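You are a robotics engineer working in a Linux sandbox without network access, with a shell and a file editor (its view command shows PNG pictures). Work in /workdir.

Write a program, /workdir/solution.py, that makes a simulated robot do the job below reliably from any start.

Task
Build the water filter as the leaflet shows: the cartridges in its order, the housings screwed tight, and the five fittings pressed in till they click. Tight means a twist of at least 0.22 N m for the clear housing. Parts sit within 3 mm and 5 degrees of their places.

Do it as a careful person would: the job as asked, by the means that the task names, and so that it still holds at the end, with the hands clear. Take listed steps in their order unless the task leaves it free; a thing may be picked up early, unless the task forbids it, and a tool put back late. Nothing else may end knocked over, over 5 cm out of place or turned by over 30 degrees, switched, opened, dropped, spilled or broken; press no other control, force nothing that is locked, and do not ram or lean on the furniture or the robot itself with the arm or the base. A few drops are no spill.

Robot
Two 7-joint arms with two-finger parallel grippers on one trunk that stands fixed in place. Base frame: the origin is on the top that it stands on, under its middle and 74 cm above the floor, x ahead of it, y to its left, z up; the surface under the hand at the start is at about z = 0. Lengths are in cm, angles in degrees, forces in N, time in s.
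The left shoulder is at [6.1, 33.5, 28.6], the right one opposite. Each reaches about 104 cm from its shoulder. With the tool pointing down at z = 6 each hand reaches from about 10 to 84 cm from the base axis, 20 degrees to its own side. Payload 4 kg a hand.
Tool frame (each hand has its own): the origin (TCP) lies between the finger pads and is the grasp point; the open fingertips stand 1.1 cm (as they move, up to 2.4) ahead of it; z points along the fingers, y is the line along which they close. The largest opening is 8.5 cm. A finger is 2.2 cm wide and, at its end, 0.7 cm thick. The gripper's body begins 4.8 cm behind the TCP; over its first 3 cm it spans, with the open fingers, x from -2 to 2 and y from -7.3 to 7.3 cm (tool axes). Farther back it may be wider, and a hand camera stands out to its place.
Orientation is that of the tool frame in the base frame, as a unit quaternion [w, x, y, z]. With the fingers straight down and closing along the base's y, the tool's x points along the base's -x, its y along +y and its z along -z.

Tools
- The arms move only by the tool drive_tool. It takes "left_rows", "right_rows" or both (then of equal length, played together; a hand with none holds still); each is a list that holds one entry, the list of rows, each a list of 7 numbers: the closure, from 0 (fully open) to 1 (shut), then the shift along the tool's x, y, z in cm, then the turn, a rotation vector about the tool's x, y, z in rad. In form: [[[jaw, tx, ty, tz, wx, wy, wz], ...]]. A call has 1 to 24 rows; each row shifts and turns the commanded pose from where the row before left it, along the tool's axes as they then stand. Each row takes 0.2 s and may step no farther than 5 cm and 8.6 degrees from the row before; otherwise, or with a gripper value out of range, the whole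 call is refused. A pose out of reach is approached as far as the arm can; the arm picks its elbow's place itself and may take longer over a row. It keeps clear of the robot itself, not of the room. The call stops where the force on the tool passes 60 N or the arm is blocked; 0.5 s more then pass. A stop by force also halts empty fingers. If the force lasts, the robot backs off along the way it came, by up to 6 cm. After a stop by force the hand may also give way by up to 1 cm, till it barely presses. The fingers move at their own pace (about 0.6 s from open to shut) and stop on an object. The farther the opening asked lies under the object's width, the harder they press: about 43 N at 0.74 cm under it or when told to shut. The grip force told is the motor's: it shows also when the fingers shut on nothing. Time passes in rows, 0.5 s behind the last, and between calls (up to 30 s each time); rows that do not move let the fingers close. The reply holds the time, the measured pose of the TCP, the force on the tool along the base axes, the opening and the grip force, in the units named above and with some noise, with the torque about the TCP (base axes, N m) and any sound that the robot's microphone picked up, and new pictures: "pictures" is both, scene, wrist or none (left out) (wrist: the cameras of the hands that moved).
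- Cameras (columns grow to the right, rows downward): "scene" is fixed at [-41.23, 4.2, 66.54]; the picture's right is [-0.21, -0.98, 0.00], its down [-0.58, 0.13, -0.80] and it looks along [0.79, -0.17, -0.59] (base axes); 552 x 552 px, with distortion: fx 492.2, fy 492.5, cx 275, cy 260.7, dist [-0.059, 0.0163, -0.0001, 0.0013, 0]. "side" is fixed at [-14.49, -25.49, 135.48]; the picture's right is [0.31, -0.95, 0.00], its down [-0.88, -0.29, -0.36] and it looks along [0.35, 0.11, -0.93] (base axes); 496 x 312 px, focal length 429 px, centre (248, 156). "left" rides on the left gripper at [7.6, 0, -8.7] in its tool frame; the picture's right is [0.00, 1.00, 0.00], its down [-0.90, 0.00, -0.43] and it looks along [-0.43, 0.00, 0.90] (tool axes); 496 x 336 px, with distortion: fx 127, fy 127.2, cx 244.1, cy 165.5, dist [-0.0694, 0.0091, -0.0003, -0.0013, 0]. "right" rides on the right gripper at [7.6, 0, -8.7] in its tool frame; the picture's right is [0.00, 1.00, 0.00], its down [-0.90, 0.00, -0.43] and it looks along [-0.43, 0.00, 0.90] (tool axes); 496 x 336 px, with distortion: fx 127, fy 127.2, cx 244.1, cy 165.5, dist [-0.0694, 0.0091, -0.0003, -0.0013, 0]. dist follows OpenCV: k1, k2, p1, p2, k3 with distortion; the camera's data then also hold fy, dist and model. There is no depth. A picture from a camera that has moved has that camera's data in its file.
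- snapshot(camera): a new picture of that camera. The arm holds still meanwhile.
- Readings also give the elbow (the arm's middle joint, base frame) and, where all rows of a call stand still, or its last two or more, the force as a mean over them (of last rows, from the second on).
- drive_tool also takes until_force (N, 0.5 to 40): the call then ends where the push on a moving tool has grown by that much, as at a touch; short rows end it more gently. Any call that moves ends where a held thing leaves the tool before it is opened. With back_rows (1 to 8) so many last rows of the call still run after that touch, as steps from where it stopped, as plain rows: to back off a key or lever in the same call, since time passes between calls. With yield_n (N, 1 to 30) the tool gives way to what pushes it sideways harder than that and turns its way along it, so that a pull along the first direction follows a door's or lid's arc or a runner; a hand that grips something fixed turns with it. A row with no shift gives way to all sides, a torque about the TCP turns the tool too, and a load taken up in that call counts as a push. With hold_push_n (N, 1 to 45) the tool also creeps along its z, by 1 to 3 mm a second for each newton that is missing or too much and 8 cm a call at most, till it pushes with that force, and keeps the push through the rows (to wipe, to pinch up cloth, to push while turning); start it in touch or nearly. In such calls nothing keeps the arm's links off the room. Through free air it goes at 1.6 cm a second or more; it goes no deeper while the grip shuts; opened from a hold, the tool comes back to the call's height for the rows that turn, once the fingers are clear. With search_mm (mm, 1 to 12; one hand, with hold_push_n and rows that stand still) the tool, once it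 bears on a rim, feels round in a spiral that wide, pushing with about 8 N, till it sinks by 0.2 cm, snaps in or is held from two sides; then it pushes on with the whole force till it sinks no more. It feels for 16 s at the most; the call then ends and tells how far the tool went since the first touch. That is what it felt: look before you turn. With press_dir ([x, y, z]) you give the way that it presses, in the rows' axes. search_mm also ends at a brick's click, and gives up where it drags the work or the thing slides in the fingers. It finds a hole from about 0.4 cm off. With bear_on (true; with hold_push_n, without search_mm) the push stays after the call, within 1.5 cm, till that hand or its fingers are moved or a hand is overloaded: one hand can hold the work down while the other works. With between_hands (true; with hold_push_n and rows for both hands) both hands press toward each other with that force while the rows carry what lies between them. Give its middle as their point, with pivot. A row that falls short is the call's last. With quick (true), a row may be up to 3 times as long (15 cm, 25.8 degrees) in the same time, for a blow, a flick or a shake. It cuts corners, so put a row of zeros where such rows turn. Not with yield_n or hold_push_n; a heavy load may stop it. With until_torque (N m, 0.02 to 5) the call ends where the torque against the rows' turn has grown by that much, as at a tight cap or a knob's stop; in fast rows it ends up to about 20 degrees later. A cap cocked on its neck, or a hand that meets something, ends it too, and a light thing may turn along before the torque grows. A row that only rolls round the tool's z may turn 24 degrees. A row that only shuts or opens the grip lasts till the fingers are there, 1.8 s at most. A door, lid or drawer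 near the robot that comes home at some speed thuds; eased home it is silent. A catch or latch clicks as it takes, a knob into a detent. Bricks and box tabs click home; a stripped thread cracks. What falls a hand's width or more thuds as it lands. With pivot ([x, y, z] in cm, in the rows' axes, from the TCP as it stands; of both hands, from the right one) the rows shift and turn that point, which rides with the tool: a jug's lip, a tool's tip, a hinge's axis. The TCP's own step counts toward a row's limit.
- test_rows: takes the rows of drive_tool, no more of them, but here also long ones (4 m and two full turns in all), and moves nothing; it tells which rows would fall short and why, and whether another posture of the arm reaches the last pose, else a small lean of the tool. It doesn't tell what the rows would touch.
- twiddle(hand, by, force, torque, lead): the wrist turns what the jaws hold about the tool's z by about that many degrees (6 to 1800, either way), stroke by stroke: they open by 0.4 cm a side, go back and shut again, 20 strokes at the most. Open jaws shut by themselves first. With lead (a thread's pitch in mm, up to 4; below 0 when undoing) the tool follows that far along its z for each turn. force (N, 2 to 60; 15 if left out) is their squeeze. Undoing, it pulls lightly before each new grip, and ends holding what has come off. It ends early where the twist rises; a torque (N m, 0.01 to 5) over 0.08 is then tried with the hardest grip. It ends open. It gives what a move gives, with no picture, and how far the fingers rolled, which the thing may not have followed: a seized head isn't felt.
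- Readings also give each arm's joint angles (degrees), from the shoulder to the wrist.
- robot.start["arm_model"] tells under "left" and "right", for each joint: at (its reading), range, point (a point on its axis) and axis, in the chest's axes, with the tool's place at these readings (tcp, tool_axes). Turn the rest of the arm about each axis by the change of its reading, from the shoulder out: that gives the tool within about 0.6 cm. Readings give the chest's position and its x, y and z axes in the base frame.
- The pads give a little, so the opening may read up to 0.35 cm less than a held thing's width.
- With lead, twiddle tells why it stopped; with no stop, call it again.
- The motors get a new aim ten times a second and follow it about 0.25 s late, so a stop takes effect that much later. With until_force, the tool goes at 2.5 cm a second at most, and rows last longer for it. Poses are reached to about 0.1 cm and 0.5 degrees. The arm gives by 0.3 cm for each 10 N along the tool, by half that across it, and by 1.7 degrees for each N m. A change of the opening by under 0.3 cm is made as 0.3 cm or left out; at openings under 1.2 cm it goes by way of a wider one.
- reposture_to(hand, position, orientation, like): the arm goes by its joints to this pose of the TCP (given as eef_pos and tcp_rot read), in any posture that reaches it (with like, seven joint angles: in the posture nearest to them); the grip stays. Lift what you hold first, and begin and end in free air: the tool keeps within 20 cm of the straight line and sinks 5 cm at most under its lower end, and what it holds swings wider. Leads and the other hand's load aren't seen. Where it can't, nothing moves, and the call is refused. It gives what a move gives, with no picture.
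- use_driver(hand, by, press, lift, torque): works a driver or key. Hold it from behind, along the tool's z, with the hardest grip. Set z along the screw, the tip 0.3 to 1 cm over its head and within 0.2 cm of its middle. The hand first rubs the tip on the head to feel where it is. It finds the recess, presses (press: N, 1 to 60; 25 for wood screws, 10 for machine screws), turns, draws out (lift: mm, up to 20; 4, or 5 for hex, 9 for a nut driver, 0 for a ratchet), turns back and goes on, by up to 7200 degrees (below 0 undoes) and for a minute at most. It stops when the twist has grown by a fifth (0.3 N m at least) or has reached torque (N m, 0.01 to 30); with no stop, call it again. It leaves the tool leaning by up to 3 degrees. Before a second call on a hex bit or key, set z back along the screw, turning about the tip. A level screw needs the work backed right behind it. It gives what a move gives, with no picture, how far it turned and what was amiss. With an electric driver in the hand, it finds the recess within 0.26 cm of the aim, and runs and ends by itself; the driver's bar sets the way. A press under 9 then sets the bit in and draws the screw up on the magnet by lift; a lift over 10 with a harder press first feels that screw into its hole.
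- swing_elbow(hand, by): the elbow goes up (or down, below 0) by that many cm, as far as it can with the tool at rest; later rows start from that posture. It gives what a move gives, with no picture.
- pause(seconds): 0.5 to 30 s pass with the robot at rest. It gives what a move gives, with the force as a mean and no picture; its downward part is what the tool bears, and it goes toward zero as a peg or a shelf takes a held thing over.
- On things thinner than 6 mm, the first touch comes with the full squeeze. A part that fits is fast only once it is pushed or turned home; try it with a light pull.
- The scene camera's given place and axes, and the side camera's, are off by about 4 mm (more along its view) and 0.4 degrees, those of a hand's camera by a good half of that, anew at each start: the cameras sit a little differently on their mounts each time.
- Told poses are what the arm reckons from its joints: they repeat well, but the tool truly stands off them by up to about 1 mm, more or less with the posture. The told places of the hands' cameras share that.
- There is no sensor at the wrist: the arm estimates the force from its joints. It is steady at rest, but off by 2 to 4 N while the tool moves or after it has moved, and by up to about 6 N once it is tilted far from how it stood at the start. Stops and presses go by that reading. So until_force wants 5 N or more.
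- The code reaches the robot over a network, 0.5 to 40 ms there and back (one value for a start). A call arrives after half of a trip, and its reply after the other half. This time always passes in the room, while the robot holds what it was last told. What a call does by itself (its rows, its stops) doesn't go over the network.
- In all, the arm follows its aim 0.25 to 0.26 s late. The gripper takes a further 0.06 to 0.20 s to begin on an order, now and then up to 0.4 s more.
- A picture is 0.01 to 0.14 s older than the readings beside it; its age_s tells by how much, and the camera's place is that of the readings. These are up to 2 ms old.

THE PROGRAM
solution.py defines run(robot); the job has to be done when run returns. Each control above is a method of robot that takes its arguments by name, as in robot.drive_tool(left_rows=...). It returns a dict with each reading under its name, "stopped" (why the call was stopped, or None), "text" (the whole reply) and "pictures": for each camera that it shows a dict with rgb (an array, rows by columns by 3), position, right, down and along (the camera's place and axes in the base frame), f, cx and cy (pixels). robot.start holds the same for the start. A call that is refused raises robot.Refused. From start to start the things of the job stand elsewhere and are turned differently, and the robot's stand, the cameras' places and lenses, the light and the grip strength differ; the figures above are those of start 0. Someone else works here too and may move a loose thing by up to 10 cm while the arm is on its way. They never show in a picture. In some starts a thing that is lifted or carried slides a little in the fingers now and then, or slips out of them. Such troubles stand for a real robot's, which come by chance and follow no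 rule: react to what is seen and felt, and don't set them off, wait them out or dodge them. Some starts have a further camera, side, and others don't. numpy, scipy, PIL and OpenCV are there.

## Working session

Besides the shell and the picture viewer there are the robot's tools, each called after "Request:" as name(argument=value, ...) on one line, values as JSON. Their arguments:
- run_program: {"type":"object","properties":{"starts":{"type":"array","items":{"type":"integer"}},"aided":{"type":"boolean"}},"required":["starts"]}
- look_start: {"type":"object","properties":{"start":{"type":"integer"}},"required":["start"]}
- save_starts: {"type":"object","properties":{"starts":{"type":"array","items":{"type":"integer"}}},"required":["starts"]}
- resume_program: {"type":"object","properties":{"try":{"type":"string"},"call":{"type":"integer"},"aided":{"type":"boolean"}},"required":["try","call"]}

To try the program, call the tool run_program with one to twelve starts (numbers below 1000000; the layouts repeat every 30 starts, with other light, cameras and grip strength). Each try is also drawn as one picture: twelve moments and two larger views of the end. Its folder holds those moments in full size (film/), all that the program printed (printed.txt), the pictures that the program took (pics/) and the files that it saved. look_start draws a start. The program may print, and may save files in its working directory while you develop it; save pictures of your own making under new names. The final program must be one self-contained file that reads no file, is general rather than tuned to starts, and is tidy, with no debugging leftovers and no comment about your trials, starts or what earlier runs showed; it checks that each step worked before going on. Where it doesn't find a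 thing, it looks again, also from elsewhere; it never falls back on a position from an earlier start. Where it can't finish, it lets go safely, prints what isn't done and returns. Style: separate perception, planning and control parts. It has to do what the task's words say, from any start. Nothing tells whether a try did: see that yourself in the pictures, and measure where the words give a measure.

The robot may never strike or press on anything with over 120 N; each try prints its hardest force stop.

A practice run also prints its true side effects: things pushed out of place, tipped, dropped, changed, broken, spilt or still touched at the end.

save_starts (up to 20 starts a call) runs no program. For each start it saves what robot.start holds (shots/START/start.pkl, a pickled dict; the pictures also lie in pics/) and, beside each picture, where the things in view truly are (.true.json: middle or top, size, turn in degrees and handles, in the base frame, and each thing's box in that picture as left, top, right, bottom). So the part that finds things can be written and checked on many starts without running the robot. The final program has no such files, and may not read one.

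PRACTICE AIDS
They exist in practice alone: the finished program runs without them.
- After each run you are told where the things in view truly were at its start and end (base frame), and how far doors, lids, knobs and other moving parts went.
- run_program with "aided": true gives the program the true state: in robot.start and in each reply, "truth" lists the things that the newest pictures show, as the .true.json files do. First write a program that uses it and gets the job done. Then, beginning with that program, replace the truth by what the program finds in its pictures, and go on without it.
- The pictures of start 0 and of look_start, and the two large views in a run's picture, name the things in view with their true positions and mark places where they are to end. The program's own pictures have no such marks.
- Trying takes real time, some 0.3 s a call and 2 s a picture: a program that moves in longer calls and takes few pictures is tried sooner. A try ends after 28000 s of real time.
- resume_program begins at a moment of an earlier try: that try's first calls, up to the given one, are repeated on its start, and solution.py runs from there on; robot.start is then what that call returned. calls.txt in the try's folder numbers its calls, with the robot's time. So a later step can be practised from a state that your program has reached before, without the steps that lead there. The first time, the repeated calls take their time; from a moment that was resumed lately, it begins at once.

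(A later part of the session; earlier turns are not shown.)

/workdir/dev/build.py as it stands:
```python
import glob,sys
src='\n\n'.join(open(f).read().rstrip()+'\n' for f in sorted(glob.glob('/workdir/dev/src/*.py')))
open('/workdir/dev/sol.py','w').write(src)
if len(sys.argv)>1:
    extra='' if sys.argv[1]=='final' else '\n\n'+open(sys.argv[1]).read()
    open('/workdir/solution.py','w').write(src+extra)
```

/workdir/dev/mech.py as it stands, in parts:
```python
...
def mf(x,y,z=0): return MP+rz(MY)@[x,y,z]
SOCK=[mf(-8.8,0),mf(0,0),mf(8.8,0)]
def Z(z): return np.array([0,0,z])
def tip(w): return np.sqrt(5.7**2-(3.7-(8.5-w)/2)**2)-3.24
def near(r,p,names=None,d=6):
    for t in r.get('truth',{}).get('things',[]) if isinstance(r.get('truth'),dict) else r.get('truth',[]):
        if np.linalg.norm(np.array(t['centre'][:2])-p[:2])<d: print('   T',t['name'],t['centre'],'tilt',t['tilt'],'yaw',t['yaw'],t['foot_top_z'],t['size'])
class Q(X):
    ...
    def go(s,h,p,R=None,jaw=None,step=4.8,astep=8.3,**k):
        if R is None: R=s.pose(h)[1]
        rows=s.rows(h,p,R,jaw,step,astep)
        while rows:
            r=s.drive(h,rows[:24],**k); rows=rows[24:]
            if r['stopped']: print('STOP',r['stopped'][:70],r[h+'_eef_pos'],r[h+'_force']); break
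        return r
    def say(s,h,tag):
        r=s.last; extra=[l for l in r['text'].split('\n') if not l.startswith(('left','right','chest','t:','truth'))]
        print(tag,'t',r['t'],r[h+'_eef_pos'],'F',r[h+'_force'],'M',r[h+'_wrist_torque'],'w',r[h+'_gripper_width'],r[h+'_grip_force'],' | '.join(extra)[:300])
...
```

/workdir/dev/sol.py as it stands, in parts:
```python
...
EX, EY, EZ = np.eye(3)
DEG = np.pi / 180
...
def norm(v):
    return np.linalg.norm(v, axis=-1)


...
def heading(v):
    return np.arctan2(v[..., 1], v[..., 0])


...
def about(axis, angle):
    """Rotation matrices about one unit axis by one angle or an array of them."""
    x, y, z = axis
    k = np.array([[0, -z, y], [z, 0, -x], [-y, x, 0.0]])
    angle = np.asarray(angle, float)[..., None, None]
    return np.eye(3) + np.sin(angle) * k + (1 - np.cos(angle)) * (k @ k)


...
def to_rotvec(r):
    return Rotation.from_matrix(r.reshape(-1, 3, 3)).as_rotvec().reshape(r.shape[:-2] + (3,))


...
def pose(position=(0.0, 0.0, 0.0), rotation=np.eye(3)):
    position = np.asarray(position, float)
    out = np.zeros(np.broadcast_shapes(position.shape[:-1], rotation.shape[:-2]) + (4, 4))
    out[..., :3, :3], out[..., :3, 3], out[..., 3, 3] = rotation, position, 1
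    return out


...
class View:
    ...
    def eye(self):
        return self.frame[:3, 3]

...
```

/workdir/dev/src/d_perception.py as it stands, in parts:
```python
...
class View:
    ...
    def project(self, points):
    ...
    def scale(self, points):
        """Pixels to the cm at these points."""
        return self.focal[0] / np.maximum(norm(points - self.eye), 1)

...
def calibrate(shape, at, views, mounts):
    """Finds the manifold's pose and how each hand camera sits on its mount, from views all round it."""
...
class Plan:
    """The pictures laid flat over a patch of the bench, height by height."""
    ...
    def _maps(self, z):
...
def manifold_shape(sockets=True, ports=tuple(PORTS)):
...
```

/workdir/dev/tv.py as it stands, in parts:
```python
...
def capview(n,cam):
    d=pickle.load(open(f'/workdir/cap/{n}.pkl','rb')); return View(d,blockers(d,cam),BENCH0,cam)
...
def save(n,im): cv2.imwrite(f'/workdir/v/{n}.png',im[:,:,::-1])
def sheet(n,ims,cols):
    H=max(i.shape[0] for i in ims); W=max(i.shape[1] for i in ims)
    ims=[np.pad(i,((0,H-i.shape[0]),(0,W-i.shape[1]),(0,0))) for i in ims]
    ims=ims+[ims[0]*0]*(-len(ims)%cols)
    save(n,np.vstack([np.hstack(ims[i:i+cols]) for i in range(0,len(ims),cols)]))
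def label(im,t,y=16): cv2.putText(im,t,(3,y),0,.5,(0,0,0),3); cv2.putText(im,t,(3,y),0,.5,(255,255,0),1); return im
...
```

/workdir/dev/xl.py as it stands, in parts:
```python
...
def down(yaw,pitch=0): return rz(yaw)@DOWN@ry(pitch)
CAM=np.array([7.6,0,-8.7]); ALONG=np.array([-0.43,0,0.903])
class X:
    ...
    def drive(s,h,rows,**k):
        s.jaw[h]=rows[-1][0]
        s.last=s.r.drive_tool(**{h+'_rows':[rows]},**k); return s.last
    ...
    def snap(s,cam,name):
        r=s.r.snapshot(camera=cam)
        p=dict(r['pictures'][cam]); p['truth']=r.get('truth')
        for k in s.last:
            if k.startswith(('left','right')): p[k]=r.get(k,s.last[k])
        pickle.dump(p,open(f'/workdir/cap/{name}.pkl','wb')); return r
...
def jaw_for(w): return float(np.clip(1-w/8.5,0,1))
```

View /workdir/v/t2.png

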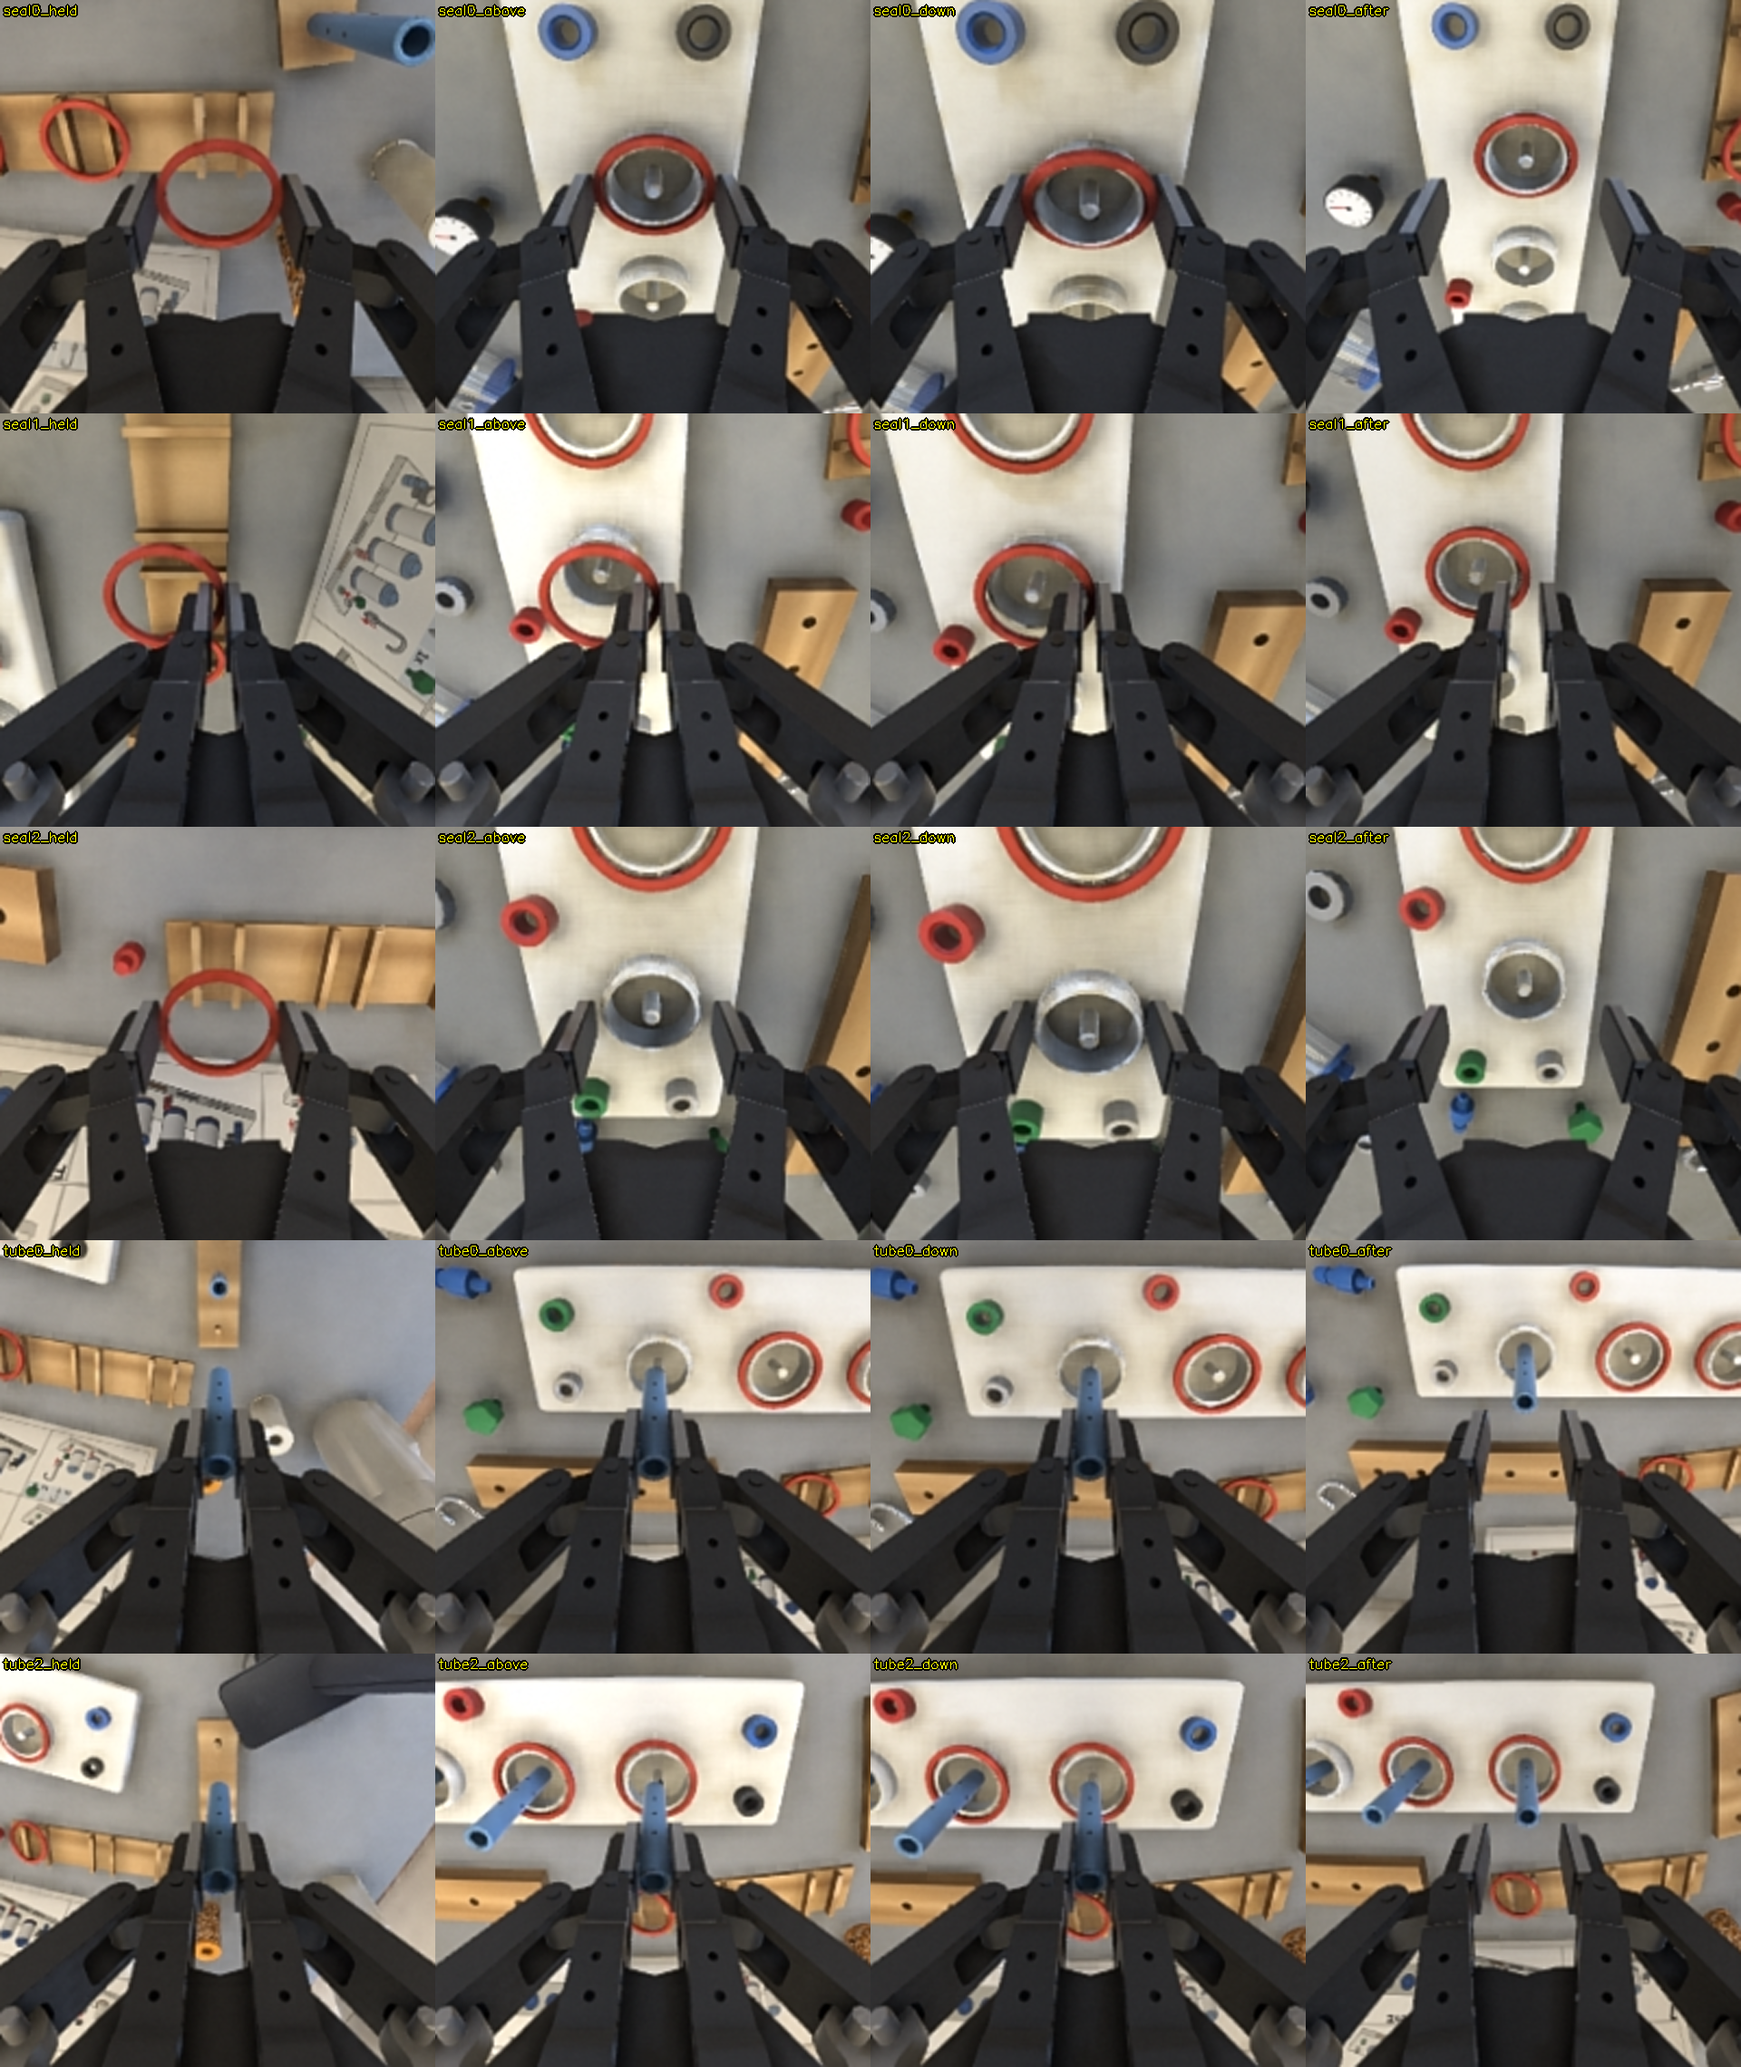

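```bash
cd /workdir; sed -n 20,32p runs/011_start0/calls.txt | cut -c1-150
cat > solution.py <<'E'
import sys
sys.path.insert(0,'/workdir/dev')
from mech import *
def run(robot):
    x=Q(robot); h='left'
    for i,w in ((1,5.0),(0,5.1)):
        s=SOCK[i]
        for yaw in (MY,MY+90):
            x.go(h,np.r_[x.pose(h)[0][:2],9]); x.go(h,s+Z(9),down(yaw),jaw_for(w)); x.go(h,s+Z(5.2+tip(w)))
            x.go(h,s+Z(3.0+tip(w)),until_force=15,step=0.3); x.say(h,'press')
            x.go(h,s+Z(9)); r=x.snap(h,f'press{i}_{int(yaw)}'); near(r,s)
E
```

```text
20 21.8 s drive_tool
21 21.8 s snapshot
22 23.1 s drive_tool
23 23.1 s snapshot
24 25.3 s drive_tool
25 26.0 s drive_tool
26 26.0 s snapshot
27 28.9 s drive_tool
28 30.1 s drive_tool
29 31.0 s drive_tool
30 31.9 s drive_tool
31 31.9 s snapshot
32 35.0 s drive_tool
```

Request:
resume_program(try="011_start0", call=25, aided=true)

```text
start 0: the program ran to its end; ended at 52 s after 24 calls; force stops 0; side effects: none; picture: runs/012_start0/film.png
truly, at the start (base frame, cm): red seal middle [23.8, 14.5, 1.9], turned -37.0 degrees; core tube middle [10.1, 3.0, 5.6], turned -28.0 degrees; white cartridge middle [14.6, 24.6, 3.6], turned 178.0 degrees; grey collar middle [26.6, -25.9, 0.6], turned -165.0 degrees; red seal middle [31.0, 9.1, 1.9], turned -37.0 degrees; core tube middle [12.5, 7.6, 5.6], turned -28.0 degrees; black cartridge middle [3.8, -12.0, 3.6], turned -74.0 degrees; grey collar middle [36.0, -50.5, 0.6], turned 177.0 degrees; red seal middle [38.2, 3.8, 1.9], turned -37.0 degrees; core tube middle [15.0, 12.2, 5.6], turned -28.0 degrees; orange cartridge middle [24.1, 26.3, 3.6], turned 155.0 degrees; grey collar middle [41.9, -46.9, 0.6], turned 145.0 degrees; clear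 housing middle [55.1, -37.0, 2.9], turned -141.0 degrees; clear housing middle [30.1, -37.5, 2.9], turned -3.0 degrees; clear housing middle [65.2, -41.7, 2.9], turned -169.0 degrees; pressure gauge middle [21.1, -19.4, 1.8], turned -1.0 degrees
truly, at the end (base frame, cm): red seal middle [26.5, -7.7, 4.1], turned -134.0 degrees; core tube middle [10.1, 3.0, 5.6], turned -28.0 degrees; white cartridge middle [14.6, 24.6, 3.6], turned 178.0 degrees; grey collar middle [26.6, -25.9, 0.6], turned -165.0 degrees; red seal middle [32.8, -13.9, 3.3], turned -46.0 degrees; core tube middle [12.5, 7.6, 5.6], turned -28.0 degrees; black cartridge middle [3.8, -12.0, 3.6], turned -74.0 degrees; grey collar middle [36.0, -50.5, 0.6], turned 177.0 degrees; red seal middle [38.4, 3.9, 1.9], turned -38.0 degrees; core tube middle [15.0, 12.2, 5.6], turned -28.0 degrees; orange cartridge middle [24.1, 26.3, 3.6], turned 155.0 degrees; grey collar middle [41.9, -46.9, 0.6], turned 145.0 degrees; clear housing middle [55.1, -37.0, 2.9], turned -141.0 degrees; clear housing middle [30.1, -37.5, 2.9], turned -3.0 degrees; clear housing middle [65.2, -41.7, 2.9], turned -169.0 degrees; pressure gauge middle [21.1, -19.4, 1.8], turned -1.0 degrees
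STOP stopped in row 7 (left hand): the force on the tool changed by as much [32.83, -13.94, 6.59] [-0.5, 2.1, 0.6]
press t 31.3 [32.83, -13.94, 6.59] F [-0.5, 2.1, 0.6] M [-0.28, -0.14, 0.03] w 5.0 0.1 stopped in row 7 (left hand): the force on the tool changed by as much as was asked; the commanded pose now lies on the row's line, as far along as the tool got
   T red seal [32.8, -14.0, 3.9] tilt 2 yaw -46.0 [3.5, 4.3] [6.0, 6.0, 0.5]
press t 38.3 [32.8, -13.94, 5.66] F [-0.5, 4.3, 13.4] M [-0.01, 0.25, 0.07] w 5.07 3.1 
   T red seal [32.8, -13.9, 3.3] tilt 1 yaw -46.0 [3.0, 3.6] [6.0, 6.0, 0.5]
STOP stopped in row 7 (left hand): the force on the tool changed by as much [26.55, -7.7, 6.67] [0.3, 1.3, 3.2]
press t 45.0 [26.55, -7.7, 6.67] F [0.3, 1.3, 3.2] M [-0.06, 0.01, 0.13] w 5.0 0.2 stopped in row 7 (left hand): the force on the tool changed by as much as was asked; the commanded pose now lies on the row's line, as far along as the tool got
   T red seal [26.6, -7.8, 4.1] tilt 11 yaw -135.0 [3.3, 4.9] [6.0, 6.0, 0.5]
STOP stopped in row 6 (left hand): the force on the tool changed by as much [26.53, -7.71, 6.79] [-1.7, 0.5, 3.7]
press t 51.6 [26.53, -7.71, 6.79] F [-1.7, 0.5, 3.7] M [0.05, -0.3, 0.16] w 5.03 0.6 stopped in row 6 (left hand): the force on the tool changed by as much as was asked; the commanded pose now lies on the row's line, as far along as the tool got
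   T red seal [26.5, -7.7, 4.1] tilt 6 yaw -134.0 [3.5, 4.8] [6.0, 6.0, 0.5]
```

```bash
cd /workdir; cat > solution.py <<'E'
import sys
sys.path.insert(0,'/workdir/dev')
from mech import *
def run(robot):
    x=Q(robot); h='left'
    for i,w in ((1,5.25),(0,5.25)):
        s=SOCK[i]
        for yaw in (MY+90,MY):
            x.go(h,np.r_[x.pose(h)[0][:2],9]); x.go(h,s+Z(9),down(yaw),jaw_for(w)); x.go(h,s+Z(5.0+tip(w)))
            for z in np.arange(4.6,2.1,-0.4):
                r=x.go(h,s+Z(z+tip(w))) if z>4.5 else x.drive(h,[[x.jaw[h],0,0,0.4,0,0,0],[x.jaw[h],0,0,0,0,0,0]])
                print('cmd %.1f tip %.2f'%(z,r[h+'_eef_pos'][2]-tip(w)),r[h+'_force'],r[h+'_gripper_width'],r['stopped'],[l for l in r['text'].split('\n') if 'sound' in l or 'click' in l])
                if r[h+'_force'][2]>40: break
            x.go(h,s+Z(9)); r=x.snap(h,f'press{i}_{int(yaw)}'); near(r,s)
E
```

```text
(no output)
```

Request:
resume_program(try="011_start0", call=25, aided=true)

```text
start 0: the program ran to its end; ended at 72 s after 48 calls; force stops 0; side effects: none; picture: runs/013_start0/film.png
truly, at the start (base frame, cm): red seal middle [23.8, 14.5, 1.9], turned -37.0 degrees; core tube middle [10.1, 3.0, 5.6], turned -28.0 degrees; white cartridge middle [14.6, 24.6, 3.6], turned 178.0 degrees; grey collar middle [26.6, -25.9, 0.6], turned -165.0 degrees; red seal middle [31.0, 9.1, 1.9], turned -37.0 degrees; core tube middle [12.5, 7.6, 5.6], turned -28.0 degrees; black cartridge middle [3.8, -12.0, 3.6], turned -74.0 degrees; grey collar middle [36.0, -50.5, 0.6], turned 177.0 degrees; red seal middle [38.2, 3.8, 1.9], turned -37.0 degrees; core tube middle [15.0, 12.2, 5.6], turned -28.0 degrees; orange cartridge middle [24.1, 26.3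, 3.6], turned 155.0 degrees; grey collar middle [41.9, -46.9, 0.6], turned 145.0 degrees; clear housing middle [55.1, -37.0, 2.9], turned -141.0 degrees; clear housing middle [30.1, -37.5, 2.9], turned -3.0 degrees; clear housing middle [65.2, -41.7, 2.9], turned -169.0 degrees; pressure gauge middle [21.1, -19.4, 1.8], turned -1.0 degrees
truly, at the end (base frame, cm): red seal middle [26.5, -7.7, 3.1], turned -135.0 degrees; core tube middle [10.1, 3.0, 5.6], turned -28.0 degrees; white cartridge middle [14.6, 24.6, 3.6], turned 178.0 degrees; grey collar middle [26.6, -25.9, 0.6], turned -165.0 degrees; red seal middle [32.7, -13.9, 3.1], turned -46.0 degrees; core tube middle [12.5, 7.6, 5.6], turned -28.0 degrees; black cartridge middle [3.8, -12.0, 3.6], turned -74.0 degrees; grey collar middle [36.0, -50.5, 0.6], turned 177.0 degrees; red seal middle [38.4, 3.9, 1.9], turned -38.0 degrees; core tube middle [15.0, 12.2, 5.6], turned -28.0 degrees; orange cartridge middle [24.1, 26.3, 3.6], turned 155.0 degrees; grey collar middle [41.9, -46.9, 0.6], turned 145.0 degrees; clear housing middle [55.1, -37.0, 2.9], turned -141.0 degrees; clear housing middle [30.1, -37.5, 2.9], turned -3.0 degrees; clear housing middle [65.2, -41.7, 2.9], turned -169.0 degrees; pressure gauge middle [21.1, -19.4, 1.8], turned -1.0 degrees
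cmd 4.6 tip 4.68 [-0.7, 1.3, 0.9] 5.3 None []
cmd 4.2 tip 4.61 [-1.5, 2.8, 7.7] 5.37 None []
cmd 3.8 tip 4.29 [-0.2, 1.5, 9.0] 5.24 None []
cmd 3.4 tip 4.27 [-1.4, 2.5, 14.2] 5.27 None []
cmd 3.0 tip 4.11 [-2.6, 4.2, 19.9] 5.37 None []
cmd 2.6 tip 3.26 [-4.1, 2.5, 12.5] 5.3 None []
cmd 2.2 tip 3.25 [-4.3, 3.7, 18.6] 5.3 None []
STOP stopped in row 1 (left hand): the held thing left the tool; the comman [32.88, -13.81, 7.89] [1.6, 0.1, 0.9]
   T red seal [32.7, -13.9, 3.1] tilt 0 yaw -46.0 [2.8, 3.3] [6.0, 6.0, 0.5]
cmd 4.6 tip 4.52 [-0.9, 0.6, 2.2] 5.2 None []
cmd 4.2 tip 4.15 [0.6, 1.0, 1.5] 5.2 None []
cmd 3.8 tip 3.72 [2.0, 0.2, 1.2] 5.2 None []
cmd 3.4 tip 3.37 [0.3, -0.8, 1.1] 5.2 None []
cmd 3.0 tip 3.28 [-1.0, 0.2, 8.2] 5.2 None []
cmd 2.6 tip 3.25 [-2.5, 3.3, 15.2] 5.27 None []
cmd 2.2 tip 3.24 [-3.8, 5.7, 22.6] 5.37 None []
   T red seal [32.7, -13.9, 3.1] tilt 0 yaw -46.0 [2.8, 3.3] [6.0, 6.0, 0.5]
cmd 4.6 tip 4.72 [0.0, 1.2, 2.9] 5.24 None []
cmd 4.2 tip 4.67 [-1.6, 1.5, 9.9] 5.27 None []
cmd 3.8 tip 4.64 [-1.8, 3.2, 17.0] 5.37 None []
cmd 3.4 tip 4.53 [-1.8, 6.0, 24.9] 5.41 None []
cmd 3.0 tip 4.50 [-2.0, 7.4, 31.4] 5.47 None []
cmd 2.6 tip 3.37 [-1.2, 3.4, 16.5] 5.3 None []
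cmd 2.2 tip 3.25 [-2.7, 3.1, 24.6] 5.41 None []
STOP stopped in row 1 (left hand): the held thing left the tool; the comman [26.61, -7.47, 7.96] [-0.4, -1.3, 0.0]
   T red seal [26.5, -7.7, 3.1] tilt 0 yaw -135.0 [2.8, 3.3] [6.0, 6.0, 0.5]
cmd 4.6 tip 4.68 [-0.4, 0.3, 2.3] 5.2 None []
cmd 4.2 tip 4.24 [0.4, 0.5, 0.8] 5.2 None []
cmd 3.8 tip 3.81 [0.0, 1.4, 1.4] 5.2 None []
cmd 3.4 tip 3.41 [0.4, -0.1, -0.2] 5.2 None []
cmd 3.0 tip 3.29 [1.1, 2.0, 4.9] 5.2 None []
cmd 2.6 tip 3.26 [-0.8, 4.7, 13.5] 5.27 None []
cmd 2.2 tip 3.22 [-1.9, 5.8, 21.7] 5.37 None []
   T red seal [26.5, -7.7, 3.1] tilt 0 yaw -135.0 [2.8, 3.3] [6.0, 6.0, 0.5]
```

```bash
cd /workdir
cd dev; python3 build.py; cat > t6.py <<'E'
from tv import *
vs=[capview(f'm{i}','left') for i in range(12)]
at=pose([32.81,-13.94,0],about(EZ,-45*DEG)); mounts={'left':np.eye(4)}
at=calibrate(manifold_shape(),at,vs,mounts); print(at[:3,3],np.degrees(heading(at[:3,0])),mounts['left'][:3,3],np.degrees(to_rotvec(mounts['left'][:3,:3])))
pl=Plan(vs,(-5,-65),(75,40),0.1)
im=sum(cv2.remap(v.colour,*m,cv2.INTER_LINEAR)*(w.astype(np.float32)**3)[...,None] for v,(m,w) in zip(vs,pl._maps(1.0)))/(sum(w.astype(np.float32)**3 for m,w in pl._maps(1.0))[...,None]+1e-6)
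im=np.ascontiguousarray(np.clip(im*120,0,255).astype(np.uint8)[::-1,::-1])
for x in range(0,75,10):
    for y in range(-60,40,10):
        p=(int((40-y)*10),int((75-x)*10)); cv2.circle(im,p,2,(255,255,0),-1); cv2.putText(im,f'{x},{y}',p,0,.35,(255,255,0),1)
save('ortho',im)
E
python3 t6.py
```

```text
[ 32.82 -13.94   0.  ] -44.98234690367656 [ 0.04  0.01 -0.48] [-0.22 -0.18 -0.17]
```

View /workdir/v/ortho.png

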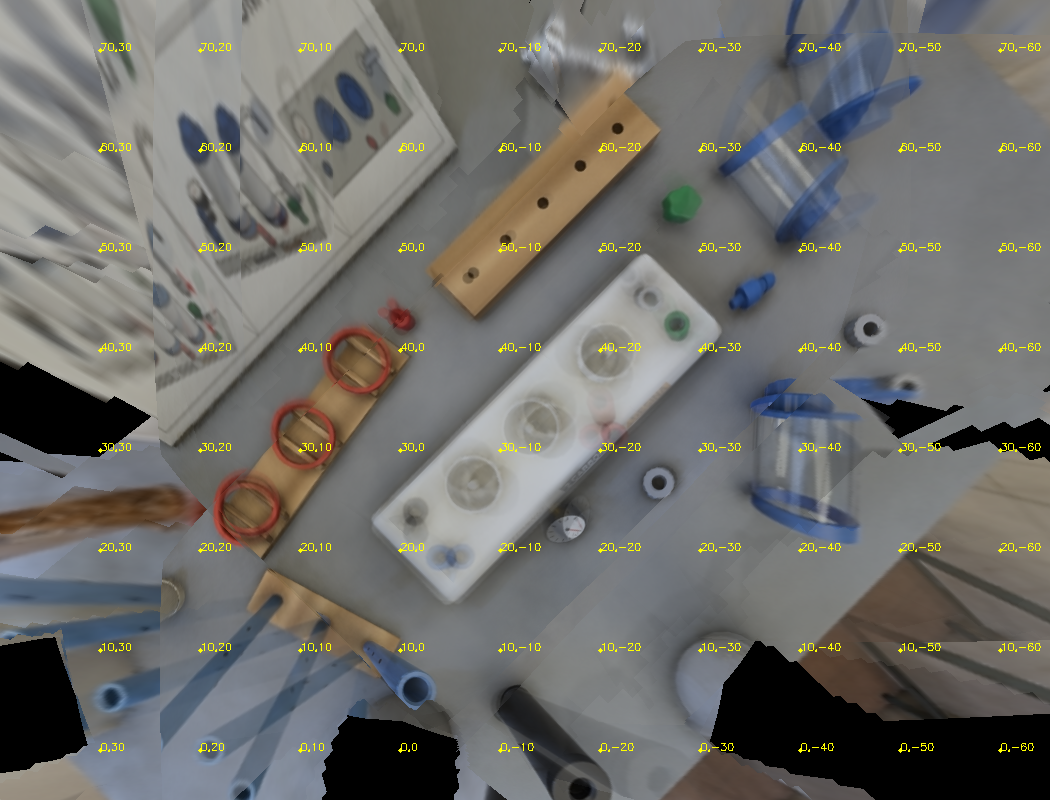

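```bash
cd /workdir; cat > solution.py <<'E'
import sys
sys.path.insert(0,'/workdir/dev')
from mech import *
def run(robot):
    x=Q(robot); h='right'
    x.go('left',[22,38,34])
    def view(name,c,yaw,pitch,d):
        R=down(yaw,-pitch); p=np.array(c,float)-R@(CAM+ALONG*d)
        q=x.pose(h)[0]
        if np.linalg.norm(q[:2]-p[:2])>9: x.go(h,np.r_[q[:2],max(q[2],14)]); x.go(h,np.r_[p[:2],max(p[2],14)],R)
        x.go(h,p,R); x.snap(h,name); print(name,np.round(x.pose(h)[0]-p,1),x.last[h+'_joint angles'])
    x.go(h,[40,-25,18],down(0))
    for i,(yaw,pitch,c) in enumerate([(45,15,(-8,-1)),(45,15,(10,-1)),(-45,10,(12,-1)),(-45,10,(-8,-1)),(-135,0,(-8,-1)),(-135,0,(8,-1))]):
        view(f'r{i}',mf(*c,3),yaw,pitch,18)
    for i,(yaw,pitch,d) in enumerate([(-120,0,15),(-60,10,15),(0,20,16),(50,10,15)]):
        view(f'hous{i}',(30.1,-37.5,2.9),yaw,pitch,d+2)
    for n,c,yaws in [('conn',(46,-35,1),(40,-45,-120)),('knob',(54.5,-28,1.5),(-120,-45,20)),('plug',(43,0,1.4),(-10,-45,-90)),('coll',(26.6,-25.9,.6),(-90,0)),('gaug',(21.1,-19.4,1.8),(0,-60,-120))]:
        for i,yaw in enumerate(yaws): view(f'{n}{i}',c,yaw,15,15.5)
    for i,yaw in enumerate((-90,-45,-10)): view(f'tap{i}',(68,-18,1),yaw,0,16)
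E
```

```text
(no output)
```

Request:
run_program(starts=[0])

```text
start 0: the program ran to its end; ended at 73 s after 76 calls; force stops 0; side effects: none; picture: runs/014_start0/film.png
truly, at the start (base frame, cm): red seal middle [23.8, 14.5, 1.9], turned -37.0 degrees; core tube middle [10.1, 3.0, 5.6], turned -28.0 degrees; white cartridge middle [14.6, 24.6, 3.6], turned 178.0 degrees; grey collar middle [26.6, -25.9, 0.6], turned -165.0 degrees; red seal middle [31.0, 9.1, 1.9], turned -37.0 degrees; core tube middle [12.5, 7.6, 5.6], turned -28.0 degrees; black cartridge middle [3.8, -12.0, 3.6], turned -74.0 degrees; grey collar middle [36.0, -50.5, 0.6], turned 177.0 degrees; red seal middle [38.2, 3.8, 1.9], turned -37.0 degrees; core tube middle [15.0, 12.2, 5.6], turned -28.0 degrees; orange cartridge middle [24.1, 26.3, 3.6], turned 155.0 degrees; grey collar middle [41.9, -46.9, 0.6], turned 145.0 degrees; clear housing middle [55.1, -37.0, 2.9], turned -141.0 degrees; clear housing middle [30.1, -37.5, 2.9], turned -3.0 degrees; clear housing middle [65.2, -41.7, 2.9], turned -169.0 degrees; pressure gauge middle [21.1, -19.4, 1.8], turned -1.0 degrees
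truly, at the end (base frame, cm): red seal middle [23.8, 14.5, 1.9], turned -37.0 degrees; core tube middle [10.1, 3.0, 5.6], turned -28.0 degrees; white cartridge middle [14.6, 24.6, 3.6], turned 178.0 degrees; grey collar middle [26.6, -25.9, 0.6], turned -165.0 degrees; red seal middle [31.0, 9.1, 1.9], turned -37.0 degrees; core tube middle [12.5, 7.6, 5.6], turned -28.0 degrees; black cartridge middle [3.8, -12.0, 3.6], turned -74.0 degrees; grey collar middle [36.0, -50.5, 0.6], turned 177.0 degrees; red seal middle [38.2, 3.8, 1.9], turned -37.0 degrees; core tube middle [15.0, 12.2, 5.6], turned -28.0 degrees; orange cartridge middle [24.1, 26.3, 3.6], turned 155.0 degrees; grey collar middle [41.9, -46.9, 0.6], turned 145.0 degrees; clear housing middle [55.1, -37.0, 2.9], turned -141.0 degrees; clear housing middle [30.1, -37.5, 2.9], turned -3.0 degrees; clear housing middle [65.2, -41.7, 2.9], turned -169.0 degrees; pressure gauge middle [21.1, -19.4, 1.8], turned -1.0 degrees
r0 [0. 0. 0.] [3.3, 27.1, -62.8, 143.3, 76.1, 28.6, 94.6]
r1 [-0.   0.1  0. ] [-42.3, 44.0, -76.9, 135.2, 71.9, 39.3, 139.8]
r2 [-0. -0. -0.] [-12.3, 34.1, -53.4, 123.5, 54.0, 47.4, 56.9]
r3 [-0. -0. -0.] [22.8, 33.6, -53.5, 124.2, 48.1, 51.1, 26.0]
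r4 [ 0.1 -0.   0. ] [21.2, 25.5, -36.2, 125.4, 24.8, 36.6, -30.2]
r5 [-0.1 -0.  -0. ] [-3.5, 27.4, -33.7, 121.4, 24.6, 38.1, -1.7]
hous0 [0. 0. 0.] [-41.0, 19.9, -36.6, 138.7, 26.3, 27.6, 42.7]
hous1 [0. 0. 0.] [-30.5, 18.5, -40.4, 144.8, 53.6, 27.0, 62.7]
hous2 [ 2.3  0.7 -0.4] [-43.2, 24.3, -58.0, 144.9, 62.5, 34.5, 53.3]
hous3 [0.3 1.3 0.1] [-54.6, 45.3, -86.1, 144.9, 71.6, 59.7, 45.0]
conn0 [-0.1 -0.  -0. ] [-58.8, 79.1, -94.0, 123.8, 85.4, 73.9, 153.6]
conn1 [0.1 0.1 0. ] [-40.1, 68.4, -84.0, 123.8, 87.3, 82.2, 51.8]
conn2 [ 0.  -0.1  0. ] [-33.2, 66.6, -75.3, 104.0, 68.5, 86.2, -4.0]
knob0 [0. 0. 0.] [-19.1, 70.1, -72.9, 83.1, 68.1, 91.6, 1.8]
knob1 [ 0.  -0.1  0. ] [-27.0, 70.0, -80.9, 105.3, 85.7, 84.0, 58.1]
knob2 [-0.  0.  0.] [-40.7, 75.6, -88.8, 111.7, 89.0, 74.3, 127.4]
plug0 [ 0.  -0.  -0.1] [12.9, 59.3, -65.9, 103.6, 77.0, 69.2, 61.1]
plug1 [-0.  0.  0.] [19.2, 59.5, -60.3, 93.1, 66.9, 75.1, 35.4]
plug2 [0. 0. 0.] [21.5, 61.3, -55.1, 80.2, 53.9, 80.5, 5.4]
coll0 [ 0. -0. -0.] [-4.8, 42.1, -59.1, 138.9, 61.9, 52.4, -14.7]
coll1 [0.7 0.6 0.1] [-8.0, 63.2, -86.0, 144.8, 73.2, 81.0, -9.4]
gaug0 [ 6.  -5.5 -0.9] [-7.3, 62.5, -85.9, 144.9, 73.1, 80.3, -7.3]
gaug1 [-0.  0.  0.] [12.4, 58.6, -84.5, 142.1, 65.9, 76.0, -26.1]
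gaug2 [-0. -0. -0.] [-1.2, 55.1, -77.2, 133.9, 56.1, 65.6, -56.3]
tap0 [0.2 0.  0.1] [-10.1, 78.6, -81.6, 57.2, 76.5, 89.3, 44.0]
tap1 [ 0.   0.  -0.1] [-9.8, 80.2, -84.6, 55.6, 78.8, 90.9, 89.5]
tap2 [-0.  -0.1  0.1] [-9.0, 80.6, -85.7, 54.4, 79.9, 92.1, 124.8]
```

```bash
cd /workdir/dev; cat >> tv.py <<'E'
def mounted(n,cam,mount):
    v=capview(n,cam); v.frame=v.told@mount; return v
def around(v,c,r,size=460):
    px=v.project(np.array(c,float)); rr=r*v.scale(np.array(c,float)); k=size/(2*rr); o=px-rr
    return cv2.warpAffine(np.clip(v.colour*120,0,255).astype(np.uint8),np.array([[k,0,(-o[0]+.5)*k-.5],[0,k,(-o[1]+.5)*k-.5]]),(size,size),flags=cv2.INTER_CUBIC)
E
cat > t7.py <<'E'
from tv import *
vs=[capview(f'r{i}','right') for i in range(6)]
at=pose([32.81,-13.94,0],about(EZ,-45*DEG)); mounts={'right':np.eye(4)}
at=calibrate(manifold_shape(),at,vs,mounts); print(at[:3,3],np.degrees(heading(at[:3,0])),mounts['right'][:3,3],np.degrees(to_rotvec(mounts['right'][:3,:3])))
m=mounts['right']; pickle.dump(m,open('mount0r.pkl','wb'))
ims=[]
for n,c,r,k in [('hous',(30.1,-37.5,2.9),8,4),('conn',(46,-35,1),4,3),('knob',(54.5,-28,1.5),4,3),('plug',(43,0,1.4),4,2),('gaug',(21.1,-19.4,1.8),4,0),('tap',(66,-17,1),10,3),('coll',(26.6,-25.9,.6),3,1)]:
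    for i in range(k): ims.append(label(around(mounted(f'{n}{i}','right',m),c,r),f'{n}{i}'))
sheet('parts',ims,4)
E
python3 t7.py
```

```text
[ 32.72 -13.9   -0.  ] -44.998599658922224 [0.19 0.21 0.13] [-0.15 -0.02 -0.35]
```

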